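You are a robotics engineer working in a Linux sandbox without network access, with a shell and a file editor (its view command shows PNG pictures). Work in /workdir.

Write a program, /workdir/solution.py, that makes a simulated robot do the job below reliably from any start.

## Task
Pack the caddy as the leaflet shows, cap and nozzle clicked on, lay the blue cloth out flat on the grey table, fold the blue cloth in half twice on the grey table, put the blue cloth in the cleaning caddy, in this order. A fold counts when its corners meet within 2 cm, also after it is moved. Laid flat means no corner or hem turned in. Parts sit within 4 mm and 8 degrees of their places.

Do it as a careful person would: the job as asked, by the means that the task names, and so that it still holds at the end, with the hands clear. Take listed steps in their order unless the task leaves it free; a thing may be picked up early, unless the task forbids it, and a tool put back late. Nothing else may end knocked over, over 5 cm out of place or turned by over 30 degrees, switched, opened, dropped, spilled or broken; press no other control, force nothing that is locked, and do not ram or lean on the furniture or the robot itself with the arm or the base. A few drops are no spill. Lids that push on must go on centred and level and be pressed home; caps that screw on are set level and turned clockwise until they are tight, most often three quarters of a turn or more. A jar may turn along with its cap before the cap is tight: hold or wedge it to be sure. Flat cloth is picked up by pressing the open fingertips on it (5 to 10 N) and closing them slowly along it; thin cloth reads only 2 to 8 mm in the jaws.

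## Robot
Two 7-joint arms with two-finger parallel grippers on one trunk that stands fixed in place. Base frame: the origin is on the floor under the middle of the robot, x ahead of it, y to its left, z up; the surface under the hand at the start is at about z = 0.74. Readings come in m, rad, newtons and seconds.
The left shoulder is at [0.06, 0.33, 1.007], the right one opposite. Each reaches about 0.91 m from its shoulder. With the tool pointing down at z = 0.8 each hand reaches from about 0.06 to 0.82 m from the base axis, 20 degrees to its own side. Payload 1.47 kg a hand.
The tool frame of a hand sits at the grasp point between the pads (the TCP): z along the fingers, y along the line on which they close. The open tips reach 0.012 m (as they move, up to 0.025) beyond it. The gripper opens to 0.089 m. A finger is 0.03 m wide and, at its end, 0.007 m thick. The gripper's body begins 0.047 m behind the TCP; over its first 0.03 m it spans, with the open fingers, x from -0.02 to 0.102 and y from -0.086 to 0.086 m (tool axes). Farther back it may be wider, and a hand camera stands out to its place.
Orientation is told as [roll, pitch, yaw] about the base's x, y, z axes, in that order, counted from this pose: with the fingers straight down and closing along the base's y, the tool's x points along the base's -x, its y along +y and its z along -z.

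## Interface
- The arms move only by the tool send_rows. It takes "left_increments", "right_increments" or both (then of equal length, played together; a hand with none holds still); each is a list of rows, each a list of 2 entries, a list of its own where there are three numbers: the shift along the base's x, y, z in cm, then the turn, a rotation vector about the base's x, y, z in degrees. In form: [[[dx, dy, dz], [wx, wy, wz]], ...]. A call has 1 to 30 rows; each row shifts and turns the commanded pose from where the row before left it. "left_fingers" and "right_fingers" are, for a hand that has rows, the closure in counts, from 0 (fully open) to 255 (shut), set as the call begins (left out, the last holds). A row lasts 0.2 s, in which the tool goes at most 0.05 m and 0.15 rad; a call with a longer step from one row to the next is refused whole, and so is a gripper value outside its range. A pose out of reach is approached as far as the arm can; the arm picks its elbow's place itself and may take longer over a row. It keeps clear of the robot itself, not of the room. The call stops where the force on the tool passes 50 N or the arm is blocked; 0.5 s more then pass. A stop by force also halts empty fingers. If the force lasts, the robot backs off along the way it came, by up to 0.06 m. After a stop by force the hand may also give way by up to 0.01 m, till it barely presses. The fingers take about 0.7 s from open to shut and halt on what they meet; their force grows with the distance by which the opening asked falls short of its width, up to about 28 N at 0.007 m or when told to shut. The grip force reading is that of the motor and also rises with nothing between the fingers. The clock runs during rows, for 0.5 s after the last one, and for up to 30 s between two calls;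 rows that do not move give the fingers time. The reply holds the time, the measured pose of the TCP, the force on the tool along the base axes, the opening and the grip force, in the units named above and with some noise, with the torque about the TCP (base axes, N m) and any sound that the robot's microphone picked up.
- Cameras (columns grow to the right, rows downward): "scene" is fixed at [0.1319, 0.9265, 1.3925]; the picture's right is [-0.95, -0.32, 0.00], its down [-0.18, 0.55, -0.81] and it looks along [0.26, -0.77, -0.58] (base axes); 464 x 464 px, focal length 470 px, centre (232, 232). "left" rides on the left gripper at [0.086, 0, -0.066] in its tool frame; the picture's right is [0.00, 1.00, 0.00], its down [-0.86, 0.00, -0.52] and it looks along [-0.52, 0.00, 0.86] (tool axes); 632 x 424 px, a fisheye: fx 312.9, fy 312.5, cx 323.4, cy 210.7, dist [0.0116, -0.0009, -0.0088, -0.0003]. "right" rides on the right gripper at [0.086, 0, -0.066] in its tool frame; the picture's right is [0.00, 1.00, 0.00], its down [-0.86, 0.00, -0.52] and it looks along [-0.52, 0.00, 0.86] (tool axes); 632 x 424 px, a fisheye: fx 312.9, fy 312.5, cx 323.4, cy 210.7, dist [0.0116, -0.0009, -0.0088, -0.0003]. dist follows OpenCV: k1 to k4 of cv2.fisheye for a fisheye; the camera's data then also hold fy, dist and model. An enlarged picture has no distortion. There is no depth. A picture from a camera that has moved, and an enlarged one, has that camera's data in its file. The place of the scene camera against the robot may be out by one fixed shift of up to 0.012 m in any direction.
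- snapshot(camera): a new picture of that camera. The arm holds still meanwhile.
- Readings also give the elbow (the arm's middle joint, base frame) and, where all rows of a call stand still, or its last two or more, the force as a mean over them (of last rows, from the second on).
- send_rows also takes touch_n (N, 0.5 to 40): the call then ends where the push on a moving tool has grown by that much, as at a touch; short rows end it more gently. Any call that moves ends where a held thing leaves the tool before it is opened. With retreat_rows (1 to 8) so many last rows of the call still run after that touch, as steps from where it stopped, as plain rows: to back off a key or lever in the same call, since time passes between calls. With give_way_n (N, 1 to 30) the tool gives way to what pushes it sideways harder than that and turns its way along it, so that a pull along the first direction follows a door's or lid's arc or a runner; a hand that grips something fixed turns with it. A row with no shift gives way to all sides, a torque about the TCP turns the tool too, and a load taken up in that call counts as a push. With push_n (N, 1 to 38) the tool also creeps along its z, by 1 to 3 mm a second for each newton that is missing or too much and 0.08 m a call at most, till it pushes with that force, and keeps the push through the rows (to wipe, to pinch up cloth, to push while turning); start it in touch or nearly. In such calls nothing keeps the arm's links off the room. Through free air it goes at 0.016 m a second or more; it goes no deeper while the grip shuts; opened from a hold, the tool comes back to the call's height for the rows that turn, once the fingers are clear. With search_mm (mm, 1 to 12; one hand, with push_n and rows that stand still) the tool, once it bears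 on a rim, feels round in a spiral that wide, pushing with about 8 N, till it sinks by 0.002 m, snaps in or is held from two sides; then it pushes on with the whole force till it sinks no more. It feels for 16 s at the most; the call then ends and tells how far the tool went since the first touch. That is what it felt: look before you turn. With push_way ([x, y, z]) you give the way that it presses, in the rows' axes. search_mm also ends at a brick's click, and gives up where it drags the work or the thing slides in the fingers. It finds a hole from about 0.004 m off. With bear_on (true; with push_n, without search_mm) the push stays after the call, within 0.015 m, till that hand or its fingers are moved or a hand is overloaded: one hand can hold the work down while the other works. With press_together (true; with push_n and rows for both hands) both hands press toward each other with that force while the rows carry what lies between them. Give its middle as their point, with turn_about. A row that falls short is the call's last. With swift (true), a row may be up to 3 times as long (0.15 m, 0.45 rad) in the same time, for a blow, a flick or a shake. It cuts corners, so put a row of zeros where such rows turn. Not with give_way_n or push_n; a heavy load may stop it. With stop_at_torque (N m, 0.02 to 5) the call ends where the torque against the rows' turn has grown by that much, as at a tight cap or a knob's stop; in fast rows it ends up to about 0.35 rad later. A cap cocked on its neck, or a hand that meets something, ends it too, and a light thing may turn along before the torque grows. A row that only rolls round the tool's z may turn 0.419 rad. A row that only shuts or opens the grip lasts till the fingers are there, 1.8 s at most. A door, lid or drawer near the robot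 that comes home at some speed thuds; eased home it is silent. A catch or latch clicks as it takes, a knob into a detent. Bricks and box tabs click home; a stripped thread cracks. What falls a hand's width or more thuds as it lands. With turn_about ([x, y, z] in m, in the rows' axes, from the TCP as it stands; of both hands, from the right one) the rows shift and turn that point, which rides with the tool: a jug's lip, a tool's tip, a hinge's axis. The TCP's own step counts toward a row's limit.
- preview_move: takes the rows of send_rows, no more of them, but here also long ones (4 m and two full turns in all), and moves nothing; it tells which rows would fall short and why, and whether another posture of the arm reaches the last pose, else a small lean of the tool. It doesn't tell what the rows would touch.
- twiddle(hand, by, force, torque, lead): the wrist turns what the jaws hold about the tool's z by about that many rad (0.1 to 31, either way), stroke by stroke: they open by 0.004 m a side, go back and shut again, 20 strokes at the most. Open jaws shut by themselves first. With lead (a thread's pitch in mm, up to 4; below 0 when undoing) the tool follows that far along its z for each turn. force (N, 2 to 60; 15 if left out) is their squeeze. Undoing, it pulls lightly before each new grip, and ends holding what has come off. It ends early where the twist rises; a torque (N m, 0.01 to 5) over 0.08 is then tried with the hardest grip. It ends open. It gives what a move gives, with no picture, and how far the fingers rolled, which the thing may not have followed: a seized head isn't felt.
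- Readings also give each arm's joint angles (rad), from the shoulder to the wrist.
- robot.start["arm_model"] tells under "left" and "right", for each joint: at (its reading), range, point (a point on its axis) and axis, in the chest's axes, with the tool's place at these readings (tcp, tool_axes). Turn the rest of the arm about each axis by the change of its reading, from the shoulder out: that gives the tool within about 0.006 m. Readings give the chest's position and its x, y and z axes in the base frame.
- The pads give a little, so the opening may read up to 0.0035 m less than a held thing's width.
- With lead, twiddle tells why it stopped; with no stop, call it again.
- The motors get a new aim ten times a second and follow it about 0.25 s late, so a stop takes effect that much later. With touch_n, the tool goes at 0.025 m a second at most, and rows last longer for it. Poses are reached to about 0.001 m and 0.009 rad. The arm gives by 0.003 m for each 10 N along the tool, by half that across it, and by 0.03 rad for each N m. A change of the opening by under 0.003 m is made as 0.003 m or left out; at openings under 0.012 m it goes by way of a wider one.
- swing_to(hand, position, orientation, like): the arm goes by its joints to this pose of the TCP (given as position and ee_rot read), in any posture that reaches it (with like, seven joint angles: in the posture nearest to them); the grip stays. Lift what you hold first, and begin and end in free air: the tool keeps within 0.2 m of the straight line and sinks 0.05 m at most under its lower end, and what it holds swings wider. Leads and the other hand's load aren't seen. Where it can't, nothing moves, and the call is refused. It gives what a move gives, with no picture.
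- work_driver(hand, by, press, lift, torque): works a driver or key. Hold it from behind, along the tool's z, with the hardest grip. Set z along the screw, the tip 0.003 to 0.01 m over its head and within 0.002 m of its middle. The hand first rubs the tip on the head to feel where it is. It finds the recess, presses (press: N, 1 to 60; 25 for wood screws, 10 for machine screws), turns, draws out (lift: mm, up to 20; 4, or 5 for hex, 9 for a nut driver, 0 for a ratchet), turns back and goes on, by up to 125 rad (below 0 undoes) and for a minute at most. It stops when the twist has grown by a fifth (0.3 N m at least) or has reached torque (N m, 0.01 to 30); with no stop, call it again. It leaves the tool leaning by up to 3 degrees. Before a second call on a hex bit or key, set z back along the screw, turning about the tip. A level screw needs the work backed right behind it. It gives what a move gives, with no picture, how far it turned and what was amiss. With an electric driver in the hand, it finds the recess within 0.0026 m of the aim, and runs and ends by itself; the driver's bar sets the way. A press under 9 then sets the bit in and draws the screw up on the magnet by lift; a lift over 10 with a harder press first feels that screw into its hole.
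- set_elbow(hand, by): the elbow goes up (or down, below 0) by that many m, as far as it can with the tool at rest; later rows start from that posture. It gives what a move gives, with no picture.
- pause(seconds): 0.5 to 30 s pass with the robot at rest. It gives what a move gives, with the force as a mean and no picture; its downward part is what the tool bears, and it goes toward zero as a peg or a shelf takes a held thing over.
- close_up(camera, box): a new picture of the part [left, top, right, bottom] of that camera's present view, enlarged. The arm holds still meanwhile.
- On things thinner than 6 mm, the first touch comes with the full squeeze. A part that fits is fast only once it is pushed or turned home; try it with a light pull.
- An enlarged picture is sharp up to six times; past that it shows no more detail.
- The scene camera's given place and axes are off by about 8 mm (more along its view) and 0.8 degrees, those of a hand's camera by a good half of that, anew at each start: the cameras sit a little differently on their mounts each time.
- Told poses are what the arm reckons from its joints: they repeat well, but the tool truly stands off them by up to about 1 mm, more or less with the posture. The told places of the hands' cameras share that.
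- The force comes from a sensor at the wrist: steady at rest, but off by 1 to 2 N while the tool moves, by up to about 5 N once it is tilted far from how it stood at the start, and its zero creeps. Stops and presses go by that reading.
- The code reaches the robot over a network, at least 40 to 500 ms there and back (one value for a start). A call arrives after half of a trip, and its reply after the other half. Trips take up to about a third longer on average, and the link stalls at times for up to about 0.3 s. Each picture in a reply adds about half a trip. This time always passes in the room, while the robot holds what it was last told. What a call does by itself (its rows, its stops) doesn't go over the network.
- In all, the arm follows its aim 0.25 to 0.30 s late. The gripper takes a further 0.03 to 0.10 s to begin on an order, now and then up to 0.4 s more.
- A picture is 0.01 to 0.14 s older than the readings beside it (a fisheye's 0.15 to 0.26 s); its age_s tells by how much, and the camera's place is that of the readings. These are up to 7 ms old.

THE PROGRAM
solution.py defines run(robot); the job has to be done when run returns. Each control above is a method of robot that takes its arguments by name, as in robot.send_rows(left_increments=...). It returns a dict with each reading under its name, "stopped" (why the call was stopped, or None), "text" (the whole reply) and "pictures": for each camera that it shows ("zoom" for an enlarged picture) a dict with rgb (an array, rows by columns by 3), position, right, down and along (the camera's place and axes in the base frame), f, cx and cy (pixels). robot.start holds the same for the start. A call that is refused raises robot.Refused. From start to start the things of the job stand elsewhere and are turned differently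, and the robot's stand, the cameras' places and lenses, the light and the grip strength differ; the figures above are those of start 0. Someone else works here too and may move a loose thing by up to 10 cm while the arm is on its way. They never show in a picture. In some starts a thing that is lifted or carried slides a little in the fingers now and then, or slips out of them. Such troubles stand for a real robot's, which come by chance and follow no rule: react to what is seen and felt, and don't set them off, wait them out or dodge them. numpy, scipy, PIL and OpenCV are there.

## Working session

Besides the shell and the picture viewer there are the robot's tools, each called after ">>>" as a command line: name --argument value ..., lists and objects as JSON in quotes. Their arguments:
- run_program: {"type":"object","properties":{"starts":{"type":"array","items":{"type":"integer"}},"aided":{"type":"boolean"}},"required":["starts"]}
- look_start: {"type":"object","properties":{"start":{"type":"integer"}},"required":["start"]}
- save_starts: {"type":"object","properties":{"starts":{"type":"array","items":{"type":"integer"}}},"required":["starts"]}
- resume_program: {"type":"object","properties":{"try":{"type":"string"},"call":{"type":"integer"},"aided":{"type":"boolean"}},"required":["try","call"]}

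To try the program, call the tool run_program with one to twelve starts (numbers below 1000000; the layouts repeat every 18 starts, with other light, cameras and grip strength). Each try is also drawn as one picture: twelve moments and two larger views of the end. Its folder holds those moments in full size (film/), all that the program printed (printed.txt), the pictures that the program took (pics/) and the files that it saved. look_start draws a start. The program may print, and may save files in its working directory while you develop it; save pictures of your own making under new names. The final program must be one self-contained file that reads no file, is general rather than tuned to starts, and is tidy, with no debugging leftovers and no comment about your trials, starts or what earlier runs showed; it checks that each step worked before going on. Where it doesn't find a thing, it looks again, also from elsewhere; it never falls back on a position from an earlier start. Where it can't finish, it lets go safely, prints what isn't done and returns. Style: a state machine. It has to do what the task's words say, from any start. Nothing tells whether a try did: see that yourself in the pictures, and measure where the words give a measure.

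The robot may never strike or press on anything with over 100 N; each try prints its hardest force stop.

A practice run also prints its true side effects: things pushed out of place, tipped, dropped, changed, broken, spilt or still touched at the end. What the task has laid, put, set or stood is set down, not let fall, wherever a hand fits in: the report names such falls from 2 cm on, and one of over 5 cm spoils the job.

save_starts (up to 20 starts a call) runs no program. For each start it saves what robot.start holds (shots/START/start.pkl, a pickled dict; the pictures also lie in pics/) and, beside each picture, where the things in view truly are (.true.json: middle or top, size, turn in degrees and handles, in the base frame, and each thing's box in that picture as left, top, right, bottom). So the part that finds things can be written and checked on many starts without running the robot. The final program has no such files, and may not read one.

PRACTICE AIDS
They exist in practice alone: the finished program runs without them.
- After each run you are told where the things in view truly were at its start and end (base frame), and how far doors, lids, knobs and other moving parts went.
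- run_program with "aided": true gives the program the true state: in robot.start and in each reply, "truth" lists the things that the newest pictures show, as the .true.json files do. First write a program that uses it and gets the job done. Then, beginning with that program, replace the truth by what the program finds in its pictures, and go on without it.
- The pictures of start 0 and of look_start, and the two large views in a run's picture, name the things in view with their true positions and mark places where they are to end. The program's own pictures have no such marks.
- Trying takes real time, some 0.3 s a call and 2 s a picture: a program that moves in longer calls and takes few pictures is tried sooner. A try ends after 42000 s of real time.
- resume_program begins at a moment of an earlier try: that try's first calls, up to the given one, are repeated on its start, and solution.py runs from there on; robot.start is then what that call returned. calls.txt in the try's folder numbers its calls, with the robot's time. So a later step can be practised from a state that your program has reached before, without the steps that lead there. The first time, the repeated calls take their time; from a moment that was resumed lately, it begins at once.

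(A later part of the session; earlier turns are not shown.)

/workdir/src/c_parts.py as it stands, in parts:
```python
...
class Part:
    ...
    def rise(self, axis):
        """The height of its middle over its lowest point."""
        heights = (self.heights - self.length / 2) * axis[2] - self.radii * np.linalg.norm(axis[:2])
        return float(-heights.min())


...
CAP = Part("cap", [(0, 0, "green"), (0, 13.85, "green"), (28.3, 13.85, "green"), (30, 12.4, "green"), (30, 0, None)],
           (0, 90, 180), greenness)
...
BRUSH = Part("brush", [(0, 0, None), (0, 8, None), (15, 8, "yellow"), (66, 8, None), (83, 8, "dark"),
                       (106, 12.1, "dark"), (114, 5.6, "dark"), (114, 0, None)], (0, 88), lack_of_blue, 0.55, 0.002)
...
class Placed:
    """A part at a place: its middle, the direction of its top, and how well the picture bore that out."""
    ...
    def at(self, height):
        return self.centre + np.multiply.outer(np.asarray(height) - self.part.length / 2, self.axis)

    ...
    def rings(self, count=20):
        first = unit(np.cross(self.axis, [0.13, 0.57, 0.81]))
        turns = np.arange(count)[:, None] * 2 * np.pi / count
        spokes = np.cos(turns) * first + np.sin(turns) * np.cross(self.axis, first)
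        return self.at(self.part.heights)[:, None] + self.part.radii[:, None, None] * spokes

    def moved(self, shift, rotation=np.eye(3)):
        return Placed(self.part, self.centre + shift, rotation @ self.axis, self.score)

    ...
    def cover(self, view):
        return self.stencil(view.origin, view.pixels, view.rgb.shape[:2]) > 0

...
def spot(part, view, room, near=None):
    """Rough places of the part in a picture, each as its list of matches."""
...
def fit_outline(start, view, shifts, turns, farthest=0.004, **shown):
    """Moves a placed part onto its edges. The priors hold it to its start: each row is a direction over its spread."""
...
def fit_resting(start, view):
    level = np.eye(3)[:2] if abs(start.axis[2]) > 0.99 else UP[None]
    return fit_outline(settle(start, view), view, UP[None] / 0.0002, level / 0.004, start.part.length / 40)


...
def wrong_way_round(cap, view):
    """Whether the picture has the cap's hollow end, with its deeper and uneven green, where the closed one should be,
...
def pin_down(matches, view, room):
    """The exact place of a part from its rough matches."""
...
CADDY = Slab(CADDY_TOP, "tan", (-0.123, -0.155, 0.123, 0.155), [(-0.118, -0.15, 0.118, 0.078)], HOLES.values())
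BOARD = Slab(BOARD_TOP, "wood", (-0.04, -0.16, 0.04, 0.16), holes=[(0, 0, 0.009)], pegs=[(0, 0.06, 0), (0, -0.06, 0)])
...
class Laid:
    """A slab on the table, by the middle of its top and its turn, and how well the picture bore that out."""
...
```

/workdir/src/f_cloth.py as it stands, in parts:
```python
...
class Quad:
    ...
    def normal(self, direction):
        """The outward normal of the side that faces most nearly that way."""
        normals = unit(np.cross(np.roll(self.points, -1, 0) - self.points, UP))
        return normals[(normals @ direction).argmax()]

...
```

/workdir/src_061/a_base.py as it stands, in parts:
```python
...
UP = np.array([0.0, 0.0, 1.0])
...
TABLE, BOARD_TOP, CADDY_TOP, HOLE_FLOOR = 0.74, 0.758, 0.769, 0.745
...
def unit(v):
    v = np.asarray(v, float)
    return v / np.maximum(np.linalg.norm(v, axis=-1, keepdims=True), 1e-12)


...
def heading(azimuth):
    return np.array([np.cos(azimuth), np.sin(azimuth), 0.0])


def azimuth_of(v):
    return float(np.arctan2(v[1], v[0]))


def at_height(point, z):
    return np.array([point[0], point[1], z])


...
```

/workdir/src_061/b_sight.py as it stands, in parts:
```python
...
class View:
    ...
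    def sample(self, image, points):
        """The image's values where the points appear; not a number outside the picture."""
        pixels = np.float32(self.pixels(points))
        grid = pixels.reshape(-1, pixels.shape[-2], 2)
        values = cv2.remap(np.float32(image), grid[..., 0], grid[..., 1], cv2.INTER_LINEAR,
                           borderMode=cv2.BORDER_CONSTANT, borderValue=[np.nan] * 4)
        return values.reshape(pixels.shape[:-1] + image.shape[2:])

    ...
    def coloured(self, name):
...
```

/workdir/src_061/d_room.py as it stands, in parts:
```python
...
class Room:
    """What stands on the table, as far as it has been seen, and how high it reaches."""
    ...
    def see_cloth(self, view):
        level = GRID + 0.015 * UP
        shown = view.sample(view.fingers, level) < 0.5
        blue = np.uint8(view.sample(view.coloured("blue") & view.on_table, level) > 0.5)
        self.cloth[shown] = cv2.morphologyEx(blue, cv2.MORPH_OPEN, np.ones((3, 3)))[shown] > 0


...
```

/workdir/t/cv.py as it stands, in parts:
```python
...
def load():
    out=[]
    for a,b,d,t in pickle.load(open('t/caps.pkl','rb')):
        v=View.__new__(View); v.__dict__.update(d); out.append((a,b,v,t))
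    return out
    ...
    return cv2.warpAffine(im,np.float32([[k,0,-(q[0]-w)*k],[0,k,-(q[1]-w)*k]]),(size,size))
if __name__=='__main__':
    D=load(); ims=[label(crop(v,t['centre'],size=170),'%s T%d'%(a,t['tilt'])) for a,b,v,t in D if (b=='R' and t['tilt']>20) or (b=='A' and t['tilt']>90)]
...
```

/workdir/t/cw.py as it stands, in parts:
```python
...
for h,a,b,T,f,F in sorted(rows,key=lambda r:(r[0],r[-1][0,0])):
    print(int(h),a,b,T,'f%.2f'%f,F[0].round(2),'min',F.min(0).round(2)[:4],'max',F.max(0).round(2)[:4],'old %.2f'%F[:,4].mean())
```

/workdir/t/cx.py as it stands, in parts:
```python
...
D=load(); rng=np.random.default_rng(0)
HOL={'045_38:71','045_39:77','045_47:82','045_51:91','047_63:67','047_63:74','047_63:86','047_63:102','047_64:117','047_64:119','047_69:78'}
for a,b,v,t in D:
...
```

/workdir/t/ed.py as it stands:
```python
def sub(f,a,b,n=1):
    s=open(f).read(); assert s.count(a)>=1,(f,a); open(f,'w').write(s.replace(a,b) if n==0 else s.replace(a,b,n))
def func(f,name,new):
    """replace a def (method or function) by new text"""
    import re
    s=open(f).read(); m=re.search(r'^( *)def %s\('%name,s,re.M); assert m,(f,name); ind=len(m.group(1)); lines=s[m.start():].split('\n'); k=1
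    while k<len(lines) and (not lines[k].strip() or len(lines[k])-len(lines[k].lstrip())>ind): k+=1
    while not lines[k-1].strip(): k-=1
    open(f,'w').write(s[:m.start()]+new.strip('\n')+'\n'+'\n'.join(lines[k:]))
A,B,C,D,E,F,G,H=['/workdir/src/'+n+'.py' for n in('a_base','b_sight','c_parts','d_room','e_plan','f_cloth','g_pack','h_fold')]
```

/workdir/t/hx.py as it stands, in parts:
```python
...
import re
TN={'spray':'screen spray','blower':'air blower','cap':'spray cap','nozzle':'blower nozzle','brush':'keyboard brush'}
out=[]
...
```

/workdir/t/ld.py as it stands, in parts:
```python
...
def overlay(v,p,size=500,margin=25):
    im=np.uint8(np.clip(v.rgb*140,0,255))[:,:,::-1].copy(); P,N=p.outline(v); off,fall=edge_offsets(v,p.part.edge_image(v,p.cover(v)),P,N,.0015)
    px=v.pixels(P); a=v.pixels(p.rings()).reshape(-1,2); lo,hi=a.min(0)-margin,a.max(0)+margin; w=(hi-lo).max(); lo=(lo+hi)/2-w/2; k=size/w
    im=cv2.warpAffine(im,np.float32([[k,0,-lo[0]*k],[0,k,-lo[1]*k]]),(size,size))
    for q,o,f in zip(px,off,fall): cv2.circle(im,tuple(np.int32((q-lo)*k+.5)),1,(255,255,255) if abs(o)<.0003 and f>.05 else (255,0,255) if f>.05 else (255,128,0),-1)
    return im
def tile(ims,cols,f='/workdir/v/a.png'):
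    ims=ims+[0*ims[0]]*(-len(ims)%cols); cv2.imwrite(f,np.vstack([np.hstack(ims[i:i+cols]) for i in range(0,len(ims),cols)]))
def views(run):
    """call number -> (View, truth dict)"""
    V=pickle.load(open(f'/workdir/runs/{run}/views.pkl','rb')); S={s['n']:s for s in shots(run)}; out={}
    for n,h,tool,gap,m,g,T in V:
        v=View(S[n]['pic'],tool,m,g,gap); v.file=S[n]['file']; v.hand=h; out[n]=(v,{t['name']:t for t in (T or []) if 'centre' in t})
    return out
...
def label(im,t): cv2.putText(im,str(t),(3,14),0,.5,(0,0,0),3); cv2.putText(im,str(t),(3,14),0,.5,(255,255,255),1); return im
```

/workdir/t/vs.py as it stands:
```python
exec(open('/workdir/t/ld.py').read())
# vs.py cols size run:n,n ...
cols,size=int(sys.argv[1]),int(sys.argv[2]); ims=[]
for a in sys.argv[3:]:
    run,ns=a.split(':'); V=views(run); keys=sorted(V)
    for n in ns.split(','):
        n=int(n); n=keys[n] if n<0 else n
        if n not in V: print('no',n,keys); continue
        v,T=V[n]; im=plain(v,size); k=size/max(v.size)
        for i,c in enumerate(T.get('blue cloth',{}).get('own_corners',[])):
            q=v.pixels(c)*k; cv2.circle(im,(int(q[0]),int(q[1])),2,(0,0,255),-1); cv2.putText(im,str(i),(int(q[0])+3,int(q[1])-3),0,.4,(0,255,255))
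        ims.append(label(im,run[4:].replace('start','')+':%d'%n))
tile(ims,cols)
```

```bash
cd /workdir && cat t/cv.py; cat > t/cw2.py <<'EOF'
exec(open('t/cv.py').read().replace("__name__=='__main__'","0"))
D=load(); rng=np.random.default_rng(0)
HOL={'045_38:71','045_39:77','045_47:82','045_51:91','047_63:67','047_63:74','047_63:86','047_63:102','047_64:117','047_64:119','047_69:78'}
V=views('062_start114'); D.append(('062_114:139','',V[139][0],V[139][1]['spray cap'])); HOL.add('062_114:139')
D.append(('062_114:144','',V[144][0],V[144][1]['spray cap'])); HOL.add('062_114:144')
rows=[]
for a,b,v,t in D:
    tilt=np.radians(t['tilt']); best=None
    for az in (np.arange(72)*np.pi/36 if .5<tilt<2.6 else [0]):
        ax=np.cos(tilt)*UP+np.sin(tilt)*heading(az) if .5<tilt<2.6 else UP
        p=Placed(CAP,np.array(t['centre']),ax); c=p.cover(v); g=v.coloured('green'); s=(c&g).sum()/(c|g).sum()
        if best is None or s>best[0]: best=(s,p)
    p=best[1]; facing=unit(v.origin-p.centre)@p.axis
    f=fit_outline(p,v,np.eye(3)/.002,np.eye(3)/.02)
    if f.score>.5: p=f
    F=[]
    for k in range(8):
        q=p.moved(rng.normal(0,.0007,3)*(k>0)); end=q.at(CAP.length*(facing>0)); spokes=unit(q.rings(48)[1]-q.at(0))
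        inner=v.sample(v.rgb,end+np.linspace(.001,.008,6)[:,None,None]*spokes).reshape(-1,3)
        rim=v.sample(v.rgb[...,1]*v.coloured('green'),end+np.linspace(.010,.0135,8)[:,None,None]*spokes)
        wall=v.rgb[q.cover(v)&v.coloured('green')]
        F.append((np.nanmedian(inner[:,1])/np.nanmedian(np.nanmax(rim,0)), np.nanmedian(inner[:,1])/np.percentile(wall[:,1],90),wrong_way_round(q,v)==(facing>0)))
    F=np.array(F,float); rows.append((a in HOL,a,t['tilt'],abs(facing),F))
rows=[r for r in rows if r[3]>.25]
for h,a,T,f,F in sorted([r for r in rows if r[0]],key=lambda r:r[-1][0,0])+sorted([r for r in rows if not r[0]],key=lambda r:r[-1][:,0].min())[:10]:
    print(int(h),a,T,'f%.2f'%f,F[0].round(2),'min',F.min(0).round(2)[:2],'max',F.max(0).round(2)[:2],'old %.2f'%F[:,2].mean())
print(len(rows))
EOF
python3 t/cw2.py
```

```text
exec(open('/workdir/t/ld.py').read())
def load():
    out=[]
    for a,b,d,t in pickle.load(open('t/caps.pkl','rb')):
        v=View.__new__(View); v.__dict__.update(d); out.append((a,b,v,t))
    return out
def crop(v,c,r=.03,size=200):
    im=np.uint8(np.clip(v.rgb*140,0,255))[:,:,::-1].copy(); q=v.pixels(c); w=r/v.grain(np.array(c)); k=size/2/w
    return cv2.warpAffine(im,np.float32([[k,0,-(q[0]-w)*k],[0,k,-(q[1]-w)*k]]),(size,size))
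if __name__=='__main__':
    D=load(); ims=[label(crop(v,t['centre'],size=170),'%s T%d'%(a,t['tilt'])) for a,b,v,t in D if (b=='R' and t['tilt']>20) or (b=='A' and t['tilt']>90)]
    print(len(ims)); tile(ims,7)
1 047_64:119 180 f0.79 [0.24 0.25 1.  ] min [0.22 0.25] max [0.25 0.38] old 1.00
1 047_63:86 179 f0.81 [0.27 0.26 1.  ] min [0.23 0.26] max [0.3  0.29] old 1.00
1 047_64:117 180 f0.86 [0.27 0.33 1.  ] min [0.26 0.33] max [0.27 0.39] old 1.00
1 047_63:74 177 f0.80 [0.3  0.27 1.  ] min [0.24 0.27] max [0.32 0.31] old 1.00
1 045_38:71 180 f0.62 [0.34 0.51 1.  ] min [0.3  0.49] max [1.17 0.55] old 1.00
1 047_63:102 90 f0.74 [0.43 0.17 1.  ] min [0.4  0.16] max [0.49 0.18] old 1.00
1 062_114:139 180 f1.00 [0.45 0.42 0.  ] min [0.45 0.41] max [0.49 0.49] old 0.00
1 047_63:67 90 f0.56 [0.45 0.15 1.  ] min [0.33 0.12] max [0.61 0.17] old 1.00
1 045_51:91 90 f0.71 [0.57 0.31 1.  ] min [0.41 0.28] max [0.58 0.32] old 1.00
1 045_39:77 90 f0.51 [0.61 0.37 1.  ] min [0.37 0.29] max [1.4  0.61] old 1.00
1 047_69:78 90 f0.71 [0.66 0.41 1.  ] min [0.62 0.41] max [0.81 0.45] old 1.00
1 062_114:144 180 f0.99 [0.7  0.38 0.  ] min [0.64 0.33] max [0.7  0.42] old 0.38
0 045_39:79 90 f0.70 [0.74 0.38 0.  ] min [0.7  0.37] max [1.02 0.38] old 0.00
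0 045_42:98 90 f0.73 [0.72 0.39 0.  ] min [0.7  0.39] max [0.98 0.39] old 0.00
0 045_42:87 90 f0.72 [0.71 0.36 0.  ] min [0.71 0.35] max [0.93 0.36] old 0.00
0 047_69:80 90 f0.73 [0.75 0.37 0.  ] min [0.73 0.36] max [0.92 0.38] old 0.00
0 045_51:93 90 f0.74 [0.77 0.39 0.  ] min [0.75 0.38] max [0.89 0.4 ] old 0.00
0 045_50:95 90 f0.72 [0.76 0.39 0.  ] min [0.76 0.39] max [0.92 0.4 ] old 0.00
0 045_40:111 90 f0.72 [0.77 0.41 0.  ] min [0.77 0.41] max [0.84 0.42] old 0.00
0 045_50:84 90 f0.52 [0.9  0.42 0.  ] min [0.77 0.42] max [0.96 0.43] old 0.00
0 045_40:97 90 f0.76 [0.9  0.48 0.  ] min [0.78 0.47] max [0.94 0.48] old 0.00
0 047_58:76 90 f0.77 [0.79 0.45 0.  ] min [0.78 0.45] max [0.95 0.46] old 0.00
68/workdir/t/cw2.py:22: RuntimeWarning: divide by zero encountered in scalar divide
  F.append((np.nanmedian(inner[:,1])/np.nanmedian(np.nanmax(rim,0)), np.nanmedian(inner[:,1])/np.percentile(wall[:,1],90),wrong_way_round(q,v)==(facing>0)))
```

```bash
cd /workdir && cat > /tmp/e2.py <<'EOF'
exec(open('/workdir/t/ed.py').read())
func(C,'wrong_way_round','''
def wrong_way_round(cap, view):
    """Whether the picture has the cap's hollow end, with its deeper, uneven or duller green, where the closed one
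    should be, or the reverse. Ends that are seen edge on tell nothing."""
    facing, green = unit(view.origin - cap.centre) @ cap.axis, view.coloured("green")
    middle, spokes = cap.at(CAP.length * (facing > 0)), unit(cap.rings(48)[1] - cap.at(0))
    end = view.sample(view.rgb, middle + np.linspace(0.001, 0.008, 6)[:, None, None] * spokes)
    rim = view.sample(view.rgb[..., 1] * green, middle + np.linspace(0.01, 0.0135, 8)[:, None, None] * spokes)
    whole = view.rgb[cap.cover(view) & green]
    if abs(facing) < 0.25 or len(whole) < 50 or np.isnan(end).any():
        return False
    deeper = np.percentile(end[..., 0] / end[..., 1], 30) < 0.73 * np.percentile(whole[:, 0] / whole[:, 1], 70)
    uneven = np.percentile(end[..., 1], 70) > 1.35 * np.percentile(end[..., 1], 20)
    duller = np.median(end[..., 1]) < 0.6 * np.median(rim.max(0))
    return (deeper or uneven or duller) == (facing > 0)
''')
EOF
python3 /tmp/e2.py; python3 t/cw2.py 2>&1 | awk '{print $1,$2,$NF}' | tr '\n' ';'; grep -nE '^#(4[0-9]|5[0-9]|6[0-9]) |see_part|lead' runs/062_start138/log.txt | cut -c1-170 | sed -n 1,50p; python3 t/vs.py 3 450 062_start138:46,50,65
```

```text
/workdir/t/cw2.py:22: RuntimeWarning: divide;F.append((np.nanmedian(inner[:,1])/np.nanmedian(np.nanmax(rim,0)), np.nanmedian(inner[:,1])/np.percentile(wall[:,1],90),wrong_way_round(q,v)==(facing>0))) np.nanmedian(inner[:,1])/np.percentile(wall[:,1],90),wrong_way_round(q,v)==(facing>0)));1 047_64:119 1.00;1 047_63:86 1.00;1 047_64:117 1.00;1 047_63:74 1.00;1 045_38:71 1.00;1 047_63:102 1.00;1 062_114:139 1.00;1 047_63:67 1.00;1 045_51:91 1.00;1 045_39:77 1.00;1 047_69:78 1.00;1 062_114:144 0.38;0 045_39:79 0.00;0 045_42:98 0.00;0 045_42:87 0.00;0 047_69:80 0.00;0 045_51:93 0.00;0 045_50:95 0.00;0 045_40:111 0.00;0 045_50:84 0.00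;0 045_40:97 0.00;0 047_58:76 0.00;68  68;34:#40 t=81.5 real=133 GRASP_PART brush | l [0.4994 0.3518 0.8613] gap 88.6
35:#43 t=87.3 real=139 CARRY_PART brush | l [0.509  0.3113 0.8106] gap 16.9
38:#44 t=90.6 real=148 PART_DROPPED brush | l [0.5526 0.0488 0.8992] gap 0.0
39:#44 t=90.6 real=148 FIND_PART brush | l [0.5526 0.0488 0.8992] gap 0.0
42:#46 t=96.6 real=157 REACH_FOR_PART brush | l [0.5405 0.1997 1.0604] gap 88.9
45:#50 t=109.6 real=171 FIND_PART brush | l [0.2504 0.6403 1.0187] gap 88.9
50:#55 t=129.1 real=193 REACH_FOR_PART brush | l [0.5406 0.2001 1.0587] gap 88.9
53:#59 t=140.1 real=205 FIND_PART brush | l [0.2491 0.64   1.02  ] gap 88.9
56:#61 t=145.0 real=211 REACH_FOR_PART brush | l [0.2492 0.6398 1.02  ] gap 88.9
59:#65 t=155.9 real=225 FIND_PART brush | l [0.5743 0.1156 0.8334] gap 88.9
62:#67 t=162.0 real=232 REACH_FOR_PART brush | l [0.5401 0.1996 1.0585] gap 88.9
64:#67 t=162 real=232 AFTER_PACKING gaps 88.9 88.9 apart 889 open 0.26 top 79 C [[510, 71, 1], [452, -34, 1], [469, -178, 1], [555, 31, 3]]
65:#67 t=162 real=232 FIND_CORNERS gaps 88.9 88.9 apart 889 open 0.26 top 79 C [[510, 71, 1], [452, -34, 1], [469, -178, 1], [555, 31, 3]]
```

View /workdir/v/a.png

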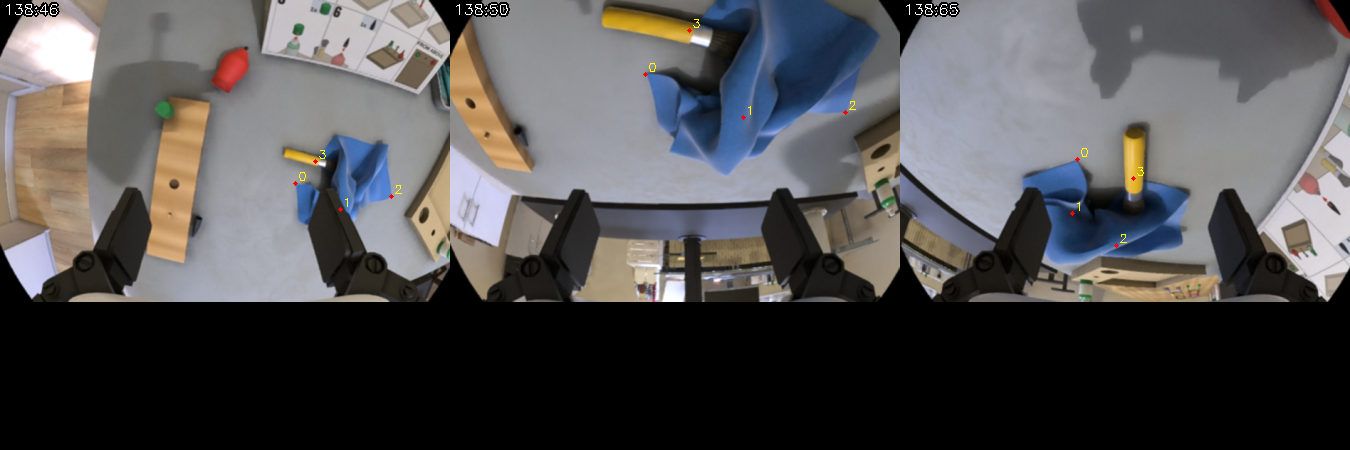

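```bash
cd /workdir && sed -n 38,63p runs/062_start138/log.txt | cut -c1-220; cat src/d_room.py; cat t/mkroom.py | head -20
```

```text
#44 t=90.6 real=148 PART_DROPPED brush | l [0.5526 0.0488 0.8992] gap 0.0
#44 t=90.6 real=148 FIND_PART brush | l [0.5526 0.0488 0.8992] gap 0.0
      slab wood True [0.5113 0.3036 0.758 ] 80 0.96
      parts nozzle s0.57 [0.4277 0.269  0.7459] t100.0 ERR[ 3.7  3.  -0.1] T100 | brush s0.31 [0.4973 0.0391 0.8204] t88.0 ERR[-61.7  -2.9  69.4] T87 | blower s0.88 [0.7325 0.1952 0.766 ] t82.6 ERR[ 1.5  0.2 -0. ] T83 | 
#46 t=96.6 real=157 REACH_FOR_PART brush | l [0.5405 0.1997 1.0604] gap 88.9
      plan right g65/58 0.94: az0 ln-22 c0.08 o36 > az255 ln65 c0.47 o36 FINAL
      see None
#50 t=109.6 real=171 FIND_PART brush | l [0.2504 0.6403 1.0187] gap 88.9
      slab tan True [ 0.4457 -0.4264  0.769 ] 47 0.81
      parts nozzle s0.57 [0.4211 0.2658 0.7459] t100.0 ERR[-2.9 -0.2 -0.1] T100 | brush s0.31 [0.4973 0.0391 0.8204] t88.0 ERR[-61.7  -2.9  69.4] T87 | blower s0.88 [0.7325 0.1952 0.766 ] t82.6 ERR[ 1.5  0.2 -0. ] T83 | 
      slab wood True [0.511  0.3036 0.758 ] 80 0.96
      parts nozzle s0.61 [0.4257 0.2686 0.7459] t100.0 ERR[ 1.7  2.6 -0.1] T100 | brush s0.31 [0.4979 0.0384 0.8204] t88.0 ERR[-61.1  -3.6  69.4] T87 | blower s0.89 [0.7321 0.1951 0.766 ] t82.6 ERR[ 1.1  0.1 -0. ] T83 | 
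#55 t=129.1 real=193 REACH_FOR_PART brush | l [0.5406 0.2001 1.0587] gap 88.9
      plan NO PLAN
      see None
#59 t=140.1 real=205 FIND_PART brush | l [0.2491 0.64   1.02  ] gap 88.9
      slab tan True [ 0.4458 -0.4267  0.769 ] 46 1.00
      parts nozzle s0.61 [0.4257 0.2686 0.7459] t100.0 ERR[ 1.7  2.6 -0.1] T100 | brush s0.31 [0.5667 0.0893 0.7504] t88.0 ERR[ 7.7 47.3 -0.6] T87 | blower s0.89 [0.7321 0.1951 0.766 ] t82.6 ERR[ 1.1  0.1 -0. ] T83 | cap
#61 t=145.0 real=211 REACH_FOR_PART brush | l [0.2492 0.6398 1.02  ] gap 88.9
      plan left g72/60 1.67: az75 ln-15 c0.06 o36 > az255 ln72 c0.62 o36 FINAL
      see None
#65 t=155.9 real=225 FIND_PART brush | l [0.5743 0.1156 0.8334] gap 88.9
      slab wood True [0.511  0.3037 0.758 ] 80 0.96
      parts nozzle s0.60 [0.4261 0.2682 0.7459] t100.0 ERR[ 2.1  2.2 -0.1] T100 | brush s0.33 [0.4994 0.0384 0.8204] t88.0 ERR[-59.6  -3.6  69.4] T87 | blower s0.87 [0.7321 0.1954 0.766 ] t82.6 ERR[ 1.1  0.4 -0. ] T83 | 
#67 t=162.0 real=232 REACH_FOR_PART brush | l [0.5401 0.1996 1.0585] gap 88.9
GIVEUP dev limit {'reach the spray': 1, 'pick up the spray': 1, 'carry the spray': 1, 'seat the spray': 1, 'find the brush': 5, 'reach the brush': 4, 'pick up the brush': 1, 'carry the brush': 1}


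# ---------------------------------------------------------------- what stands in the way

CELL = 0.0025
GRID = np.dstack([*np.meshgrid(np.arange(440) * CELL - 0.1, np.arange(760) * CELL - 1.0), np.full((760, 440), TABLE)])


def to_cells(points):
    return (np.asarray(points)[..., :2] - GRID[0, 0, :2]) / CELL


def look_up(image, points):
    cells = np.clip(np.rint(to_cells(points)), 0, np.array(image.shape[::-1]) - 1).astype(int)
    return image[cells[..., 1], cells[..., 0]]


def paint(image, points, value):
    cv2.fillConvexPoly(image, cv2.convexHull(np.int32(16 * to_cells(points).reshape(-1, 2))), float(value), shift=4)
    return image


def widened(image, margin):
    width = 2 * round(margin / CELL) + 1
    shape = cv2.MORPH_ELLIPSE if width < 20 else cv2.MORPH_RECT
    return cv2.dilate(image, cv2.getStructuringElement(shape, (width, width)) if width > 3 else np.ones((3, 3)))


class Room:
    """What stands on the table, as far as it has been seen, and how high it reaches."""

    def __init__(self, shoulders):
        self.slabs, self.parts, self.packed = {}, {}, set()
        self.cloth, self.cloth_top = np.zeros(GRID.shape[:2], bool), TABLE + 0.075
        x, y = GRID[..., 0], GRID[..., 1]
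        basket, desk = 0.1 * ((x > 0.69) & (y < -0.2)), 0.2 * ((x > 0.6) & (y < -0.7))
        robot = 0.33 * ((x < 0.03) & (np.abs(y) < 0.4))
        self.fixed = np.float32(TABLE + np.max([basket, desk, robot], axis=0))
        for shoulder in shoulders:
            paint(self.fixed, shoulder + 0.07 * SPOKES, 0.92)

    def lay(self, laid):
        """Notes a slab's new place; the packed parts go along with the caddy."""
        old = self.slabs.get(laid.slab)
        for part in self.packed if laid.slab is CADDY else ():
            placed = self.parts[part]
            shift = laid.place(old.own(placed.centre)) - placed.centre
            self.parts[part] = placed.moved(shift * [1, 1, 0], turn((laid.yaw - old.yaw) * UP))
        self.slabs[laid.slab] = laid

    def doubt(self, placed):
        """How much it counts against a sighting that it is far from where the part was last seen, or from the board."""
        known = self.parts.get(placed.part, self.slabs.get(BOARD))
        return 0.0 if known is None else 0.6 * min(np.linalg.norm((placed.centre - known.centre)[:2]), 0.4) ** 1.5

    def floors(self):
        """The height of the table and of the wooden things on it."""
        image = np.full(GRID.shape[:2], TABLE, np.float32)
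        for slab, laid in self.slabs.items():
            paint(image, laid.place(slab.outline), slab.top)
            for hollow in slab.pockets + [[x, y, 0] + radius * SPOKES for x, y, radius in slab.holes]:
                paint(image, laid.place(hollow), HOLE_FLOOR)
        return image

    def supports(self, point, radius):
        """The heights that a part near that point may rest at."""
        around = point + radius * np.linspace(0, 1, 7)[:, None, None] * SPOKES
        heights = {round(float(height), 3) for height in np.unique(look_up(self.floors(), around))}
        return sorted(heights | (set(np.arange(TABLE + 0.01, self.cloth_top, 0.02)) if self.on_cloth(point) else set()))

    def on_cloth(self, point):
        return look_up(self.cloth, point + 0.03 * SPOKES).mean() > 0.45

    def bears(self, placed, within):
        """Whether there is something at the right height under the part's weight."""
        foot = placed.centre[2] - placed.part.rise(placed.axis)
        weight = placed.at(placed.part.length * (0.35 if placed.part is NOZZLE else 0.5))
        if placed.part is BRUSH and placed.axis[2] > 0.9 and abs(foot - HOLE_FLOOR) > 0.003:
            return False
        return self.on_cloth(weight) or bool((np.abs(np.array(self.supports(weight, within)) - foot) < 0.003).any())

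    def heights(self, but=(), leaflet_from=0.74, with_cloth=True):
        leaflet = TABLE + np.clip(1.4 * (GRID[..., 0] - leaflet_from), 0, 0.3) * (GRID[..., 1] < 0.27)
        inward = CELL * cv2.distanceTransform(np.uint8(self.cloth), cv2.DIST_L2, 5)
        cloth = np.minimum(TABLE + 0.004 * self.cloth + 1.5 * inward, self.cloth_top if with_cloth else TABLE)
        image = np.float32(np.max([self.floors(), self.fixed, leaflet, cloth], axis=0))
        for slab, laid in self.slabs.items():
            if slab.pegs:
                paint(image, min(laid.place(slab.pegs), key=lambda peg: peg[0]) + 0.004 * SPOKES, slab.top + 0.009)
        for rings in (placed.rings() for part, placed in self.parts.items() if part not in but):
            for pair in zip(rings, rings[1:]):
                image = np.maximum(image, paint(np.zeros_like(image), np.array(pair), np.max(pair, axis=(0, 1))[2]))
        return image

    def hides(self, view, but=None):
        """Where the packed parts stand in a picture."""
        covers = [self.parts[part].cover(view) for part in self.packed if part is not but]
        width = 2 * round(0.002 / view.grain(view.on_level(view.size / 2, TABLE))) + 1
        return cv2.dilate(np.uint8(np.any(covers + [0 * view.fingers], axis=0)), np.ones((width, width))) > 0

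    def see_cloth(self, view):
        level = GRID + 0.015 * UP
        shown = view.sample(view.fingers, level) < 0.5
        blue = np.uint8(view.sample(view.coloured("blue") & view.on_table, level) > 0.5)
        self.cloth[shown] = cv2.morphologyEx(blue, cv2.MORPH_OPEN, np.ones((3, 3)))[shown] > 0


def box_points(xs, ys, zs, spacing):
    return np.array(list(product(*(np.linspace(a, b, int(abs(b - a) / spacing) + 2) for a, b in (xs, ys, zs)))))


def hand_shape(narrow, wide):
    """Points on the fingers and on the rest of the hand, in the tool frame, over a range of openings."""
    tip, inner, outer = tip_length(narrow), narrow / 2, wide / 2
    fingers = box_points((-0.015, 0.015), (inner, outer + 0.0075), (tip - 0.04, tip), 0.009)
    rest = np.r_[box_points((-0.02, 0.02), (outer, outer + 0.042), (-0.075, tip - 0.046), 0.02),
                 box_points((-0.02, 0.102), (0.0, 0.025), (-0.09, -0.047), 0.024),
                 box_points((-0.038, 0.038), (0.0, 0.05), (-0.15, -0.08), 0.026),
                 box_points((-0.042, 0.042), (0.0, 0.04), (-0.29, -0.17), 0.03)]
    return tuple(np.r_[points, points * [1, -1, 1]] for points in (fingers, rest))


class Obstacles:
    """Heights round the table, widened by several margins, and how far a hand keeps above them."""

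    def __init__(self, heights):
        self.maps = {margin: widened(heights, margin) for margin in (0.0025, 0.008, 0.02, 0.045)}

    def above(self, points, margin):
        return (points[..., 2] - look_up(self.maps[margin], points)).min(-1)

    def clearance(self, p, R, points, margin):
        """For each pose, the least height over the obstacles of points that ride with the tool."""
        return self.above(p[:, None] + points @ R.transpose(0, 2, 1), margin)

    def arm_clearance(self, arm, q):
        """The least height over the obstacles of the forearm and of the wrist with its motors."""
        _, _, joints, axes = arm.forward(np.nan_to_num(q))
        wrist, across = joints[:, 5], 0.08 * axes[:, 5]
        ends = (joints[:, 3], wrist), (joints[:, 6] - 0.06 * axes[:, 6], wrist), (wrist - across, wrist + across)
        return self.above(np.concatenate([np.linspace(*pair, 4, axis=1) for pair in ends], axis=1), 0.045) - 0.055
exec(open('/workdir/t/ld.py').read())
SH=np.array([[.06,.33,1],[.06,-.33,1]])
for st,run in((0,'022_start0'),(3,'022_start3'),(7,'022_start7'),(13,'023_start13'),(15,'023_start15'),(17,'023_start17')):
    V=views(run); ns=sorted(V); room=Room(SH); (l,T),(r,T2)=V[ns[0]],V[ns[1]]; T={**T,**T2}
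    for slab,v in((CADDY,r),(BOARD,l)): room.slabs[slab]=fit_slab(spot_slab(slab,v,room),v,v.fingers)
    for v in(l,r): room.see_cloth(v)
    P={}
    for n,part in PN.items():
        c=np.array(T[n]['centre']); cands=[]
        for k in ns[:40]:
            v,t=V[k]
            if n in t and np.linalg.norm(np.array(t[n]['centre'])-c)<.003 and (k==ns[0] or v.rgb.shape[0]==v.rgb.shape[1] and np.linalg.norm(v.tool[0]-c)<.12):
                cands+=[pin_down(m,v,room) for m in spot(part,v,room,near=c)[:1]]
        p=max(cands,key=lambda p:p.score-50*np.linalg.norm(p.centre-c)); P[n]=(p.centre,p.axis); print(st,n,np.round(1000*(p.centre-c)),round(np.degrees(p.tilt)),T[n]['tilt'])
    pickle.dump(([(l.centre,l.yaw) for l in room.slabs.values()],room.cloth,P),open(f'/workdir/t/room{st}.pkl','wb'))
```

```bash
cd /workdir && cat > t/br2.py <<'EOF'
exec(open('/workdir/t/ld.py').read())
V=views('062_start138'); SH=np.array([[.06,.33,1],[.06,-.33,1]]); room=Room(SH)
room.slabs[BOARD]=Laid(BOARD,np.array([.511,.3036,.758]),np.radians(80)); room.slabs[CADDY]=Laid(CADDY,np.array([.4457,-.4264,.769]),np.radians(47))
print(sorted(V))
ims=[]
for n in (46,49,50,58,59,64,65):
    if n not in V: continue
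    v,T=V[n]
    if n==46: room.see_cloth(v)
    t=T.get('keyboard brush')
    if t is None: continue
    c=np.array(t['centre']); print(n,t)
    for m in spot(BRUSH,v,room):
        print('   ',[( (1000*(p.centre-c)).round().tolist(),round(np.degrees(azimuth_of(p.axis))),round(p.score,2)) for p in m[:4]])
        p=pin_down(m,v,room); print('      pin',(1000*(p.centre-c)).round(),round(np.degrees(azimuth_of(p.axis))),round(p.score,2))
    p=max((fit_resting(Placed(BRUSH,at_height(c,TABLE+BRUSH.rise(ax)),ax),v) for ax in [np.cos(1.536)*UP+np.sin(1.536)*heading(a) for a in np.radians([240,250,260,270,280])]),key=lambda p:p.score)
    print('   true fit',(1000*(p.centre-c)).round(),round(np.degrees(azimuth_of(p.axis))),p.score); ims.append(label(overlay(v,p,350),n))
tile(ims,3)
EOF
python3 t/br2.py
```

```text
[7, 13, 15, 16, 19, 25, 29, 36, 38, 40, 46, 49, 50, 53, 55, 58, 59, 61, 64, 65, 67, 69, 70, 77, 78, 79, 80, 82, 88, 97, 98, 100, 101, 102, 103, 105, 106, 115, 116, 118, 119, 126, 127, 131, 132, 134, 141, 146, 147, 149, 157, 158, 161, 164, 166, 171, 172, 175, 178, 180, 182, 190, 195, 201]
46 {'name': 'keyboard brush', 'centre': [0.559, 0.042, 0.751], 'size': [0.024, 0.024, 0.114], 'yaw': -24.0, 'tilt': 87, 'foot_top_z': [0.733, 0.769]}
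    [([124.0, -507.0, -1.0], 45, np.float64(0.3)), ([112.0, -482.0, -1.0], 15, np.float64(0.28)), ([118.0, -490.0, -1.0], 30, np.float64(0.28)), ([120.0, -473.0, -1.0], 0, np.float64(0.23))]
      pin [ 141. -494.   -1.] 63 0.56
   true fit [ 8.  2. -1.] -103 0.4405030608177185
49 {'name': 'keyboard brush', 'centre': [0.559, 0.042, 0.751], 'size': [0.024, 0.024, 0.114], 'yaw': -24.0, 'tilt': 87, 'foot_top_z': [0.733, 0.769]}
   true fit [-3. -9. -1.] -108 0.6053788661956787
50 {'name': 'keyboard brush', 'centre': [0.559, 0.042, 0.751], 'size': [0.024, 0.024, 0.114], 'yaw': -24.0, 'tilt': 87, 'foot_top_z': [0.733, 0.769]}
    [([36.0, 222.0, 17.0], -60, np.float64(0.52)), ([49.0, 237.0, 17.0], -75, np.float64(0.48)), ([90.0, 220.0, 17.0], -120, np.float64(0.43)), ([65.0, 236.0, 17.0], -90, np.float64(0.42))]
      pin [ 45. 212.  17.] -63 0.44
    [([48.0, -261.0, -1.0], 75, np.float64(0.43)), ([39.0, -244.0, -1.0], 60, np.float64(0.42)), ([63.0, -266.0, -1.0], 90, np.float64(0.41)), ([97.0, -178.0, -1.0], -150, np.float64(0.39))]
      pin [  39. -243.   -1.] 57 0.55
    [([104.0, 211.0, -1.0], -165, np.float64(0.4)), ([101.0, 237.0, -1.0], -135, np.float64(0.43)), ([106.0, 228.0, -1.0], -150, np.float64(0.42)), ([102.0, 196.0, -1.0], 165, np.float64(0.29))]
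      pin [ 31. 205.  -1.] -12 0.37
   true fit [-1. -1. -1.] -104 0.42222222685813904
58 {'name': 'keyboard brush', 'centre': [0.559, 0.042, 0.751], 'size': [0.024, 0.024, 0.114], 'yaw': -24.0, 'tilt': 87, 'foot_top_z': [0.733, 0.769]}
   true fit [ 0.  0. -1.] -120 0.0/workdir/src/b_sight.py:120: RuntimeWarning: Mean of empty slice.
  grain = view.grain(points.mean(0))
numpy/_core/_methods.py:136: RuntimeWarning: invalid value encountered in divide
  ret = um.true_divide(
Traceback (most recent call last):
  File "/workdir/t/br2.py", line 17, in <module>
    print('   true fit',(1000*(p.centre-c)).round(),round(np.degrees(azimuth_of(p.axis))),p.score); ims.append(label(overlay(v,p,350),n))
                                                                                                                     ~~~~~~~^^^^^^^^^
  File "<string>", line 48, in overlay
  File "/workdir/src/b_sight.py", line 121, in edge_offsets
    count = int(np.clip(2 * reach / grain, 8, 60))
ValueError: cannot convert float NaN to integer
```

View /workdir/v/a.png

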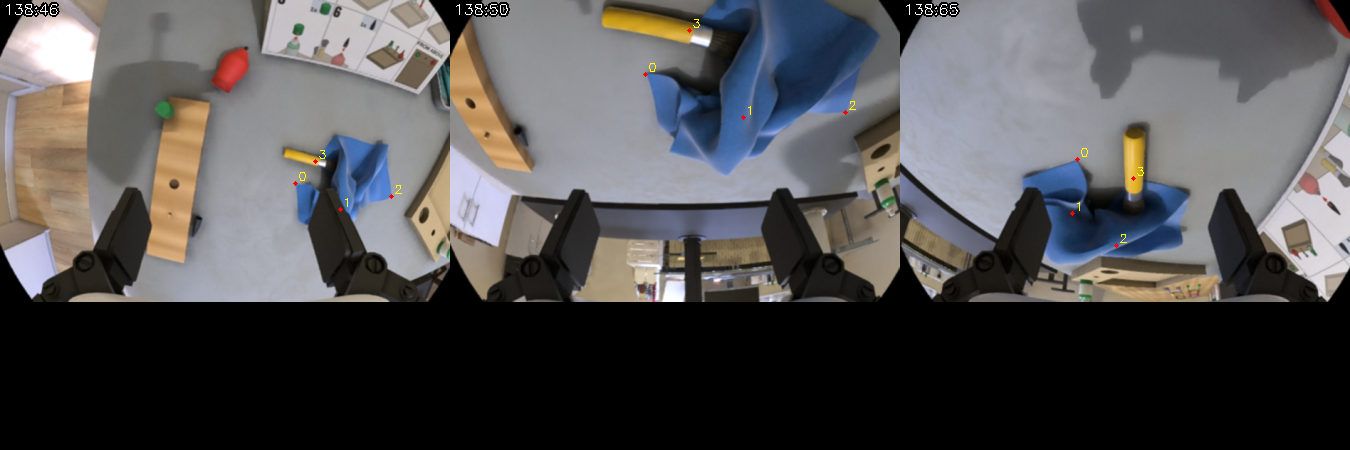

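```bash
cd /workdir && grep -n "colours\|edged" src/*.py | grep -v "^src/c_parts.py:1[0-9]:" | cut -c1-150; cat > t/br3.py <<'EOF'
exec(open('/workdir/t/ld.py').read())
# collect views in which the brush lies
out=[]
for d in sorted(glob.glob('runs/0[4-6]*/views.pkl')):
    run=d.split('/')[1]
    if not glob.glob(f'runs/{run}/pics/*.png'): continue
    V=pickle.load(open(d,'rb')); ns=[]
    for n,h,tool,gap,m,g,T in V:
        t=[t for t in (T or []) if t.get('name')=='keyboard brush']
        if t and t[0].get('tilt',0)>60 and t[0]['centre'][2]<.8 and gap>.05 and np.linalg.norm(np.array(t[0]['centre'])[:2]-tool[0][:2])<.25: ns.append(n)
    if ns: print(run,ns[:14])
EOF
python3 t/br3.py
```

```text
src/c_parts.py:105:        for i, edged in enumerate(self.part.edged):
src/c_parts.py:108:            for s in (np.arange(count) + 0.5) / max(count, 1) if edged and faces[i, 0] > 0.1 else ():
src/c_parts.py:115:                if edged and self.part.edged[i - 1] and (faces[i - 1] @ sight) * (faces[i] @ sight) < 0:
src/c_parts.py:140:    """Every way for the part to rest near that point, scored by how it covers its colours; best first."""
src/c_parts.py:158:            inside = np.array([False] + [own == colour for own in part.colours])[sections]
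src/c_parts.py:177:    evidence = {colour: view.coloured(colour) & ~taken for colour in dict.fromkeys(part.colours[::-1]) if colour}
src/c_parts.py:200:    """A rough match's score, made up for what the parts of several colours lose by them."""
src/c_parts.py:222:    own = np.any([view.coloured(colour) for colour in set(placed.part.colours) - {None}], axis=0)
src/c_parts.py:280:    """Rough matches close to where the part is expected, found by its edges where light or shadow blurs its colours."""
src/c_parts.py:281:    colour, rise = expected.part.colours[2], expected.part.rise(expected.axis)
src/c_parts.py:282:    own = np.array([False] + [section == colour for section in expected.part.colours])
src/c_parts.py:294:    return np.mean(view.sample(view.coloured(bottle.part.colours[0]), ring) > 0.5) > 0.25
src/c_parts.py:325:    """The part with its foot in that hole, sunk or stuck, leaning the way that best covers its colours."""
src/c_parts.py:326:    colours = sorted(set(part.colours) - {None})
src/c_parts.py:327:    kinds = np.array([0] + [0 if own is None else 1 + colours.index(own) for own in part.colours])
src/c_parts.py:328:    seen = np.select([view.coloured(colour) for colour in colours], 1 + np.arange(len(colours)))[::2, ::2]
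045_start51 [35, 37]
048_start75 [40]
049_start24 [54]
055_start101 [40, 42]
061_start114 [52, 54, 60, 62, 68]
062_start138 [46, 49, 50, 55, 64, 65, 67, 69, 77, 79, 97, 100, 102, 115]
062_start159 [46]
```

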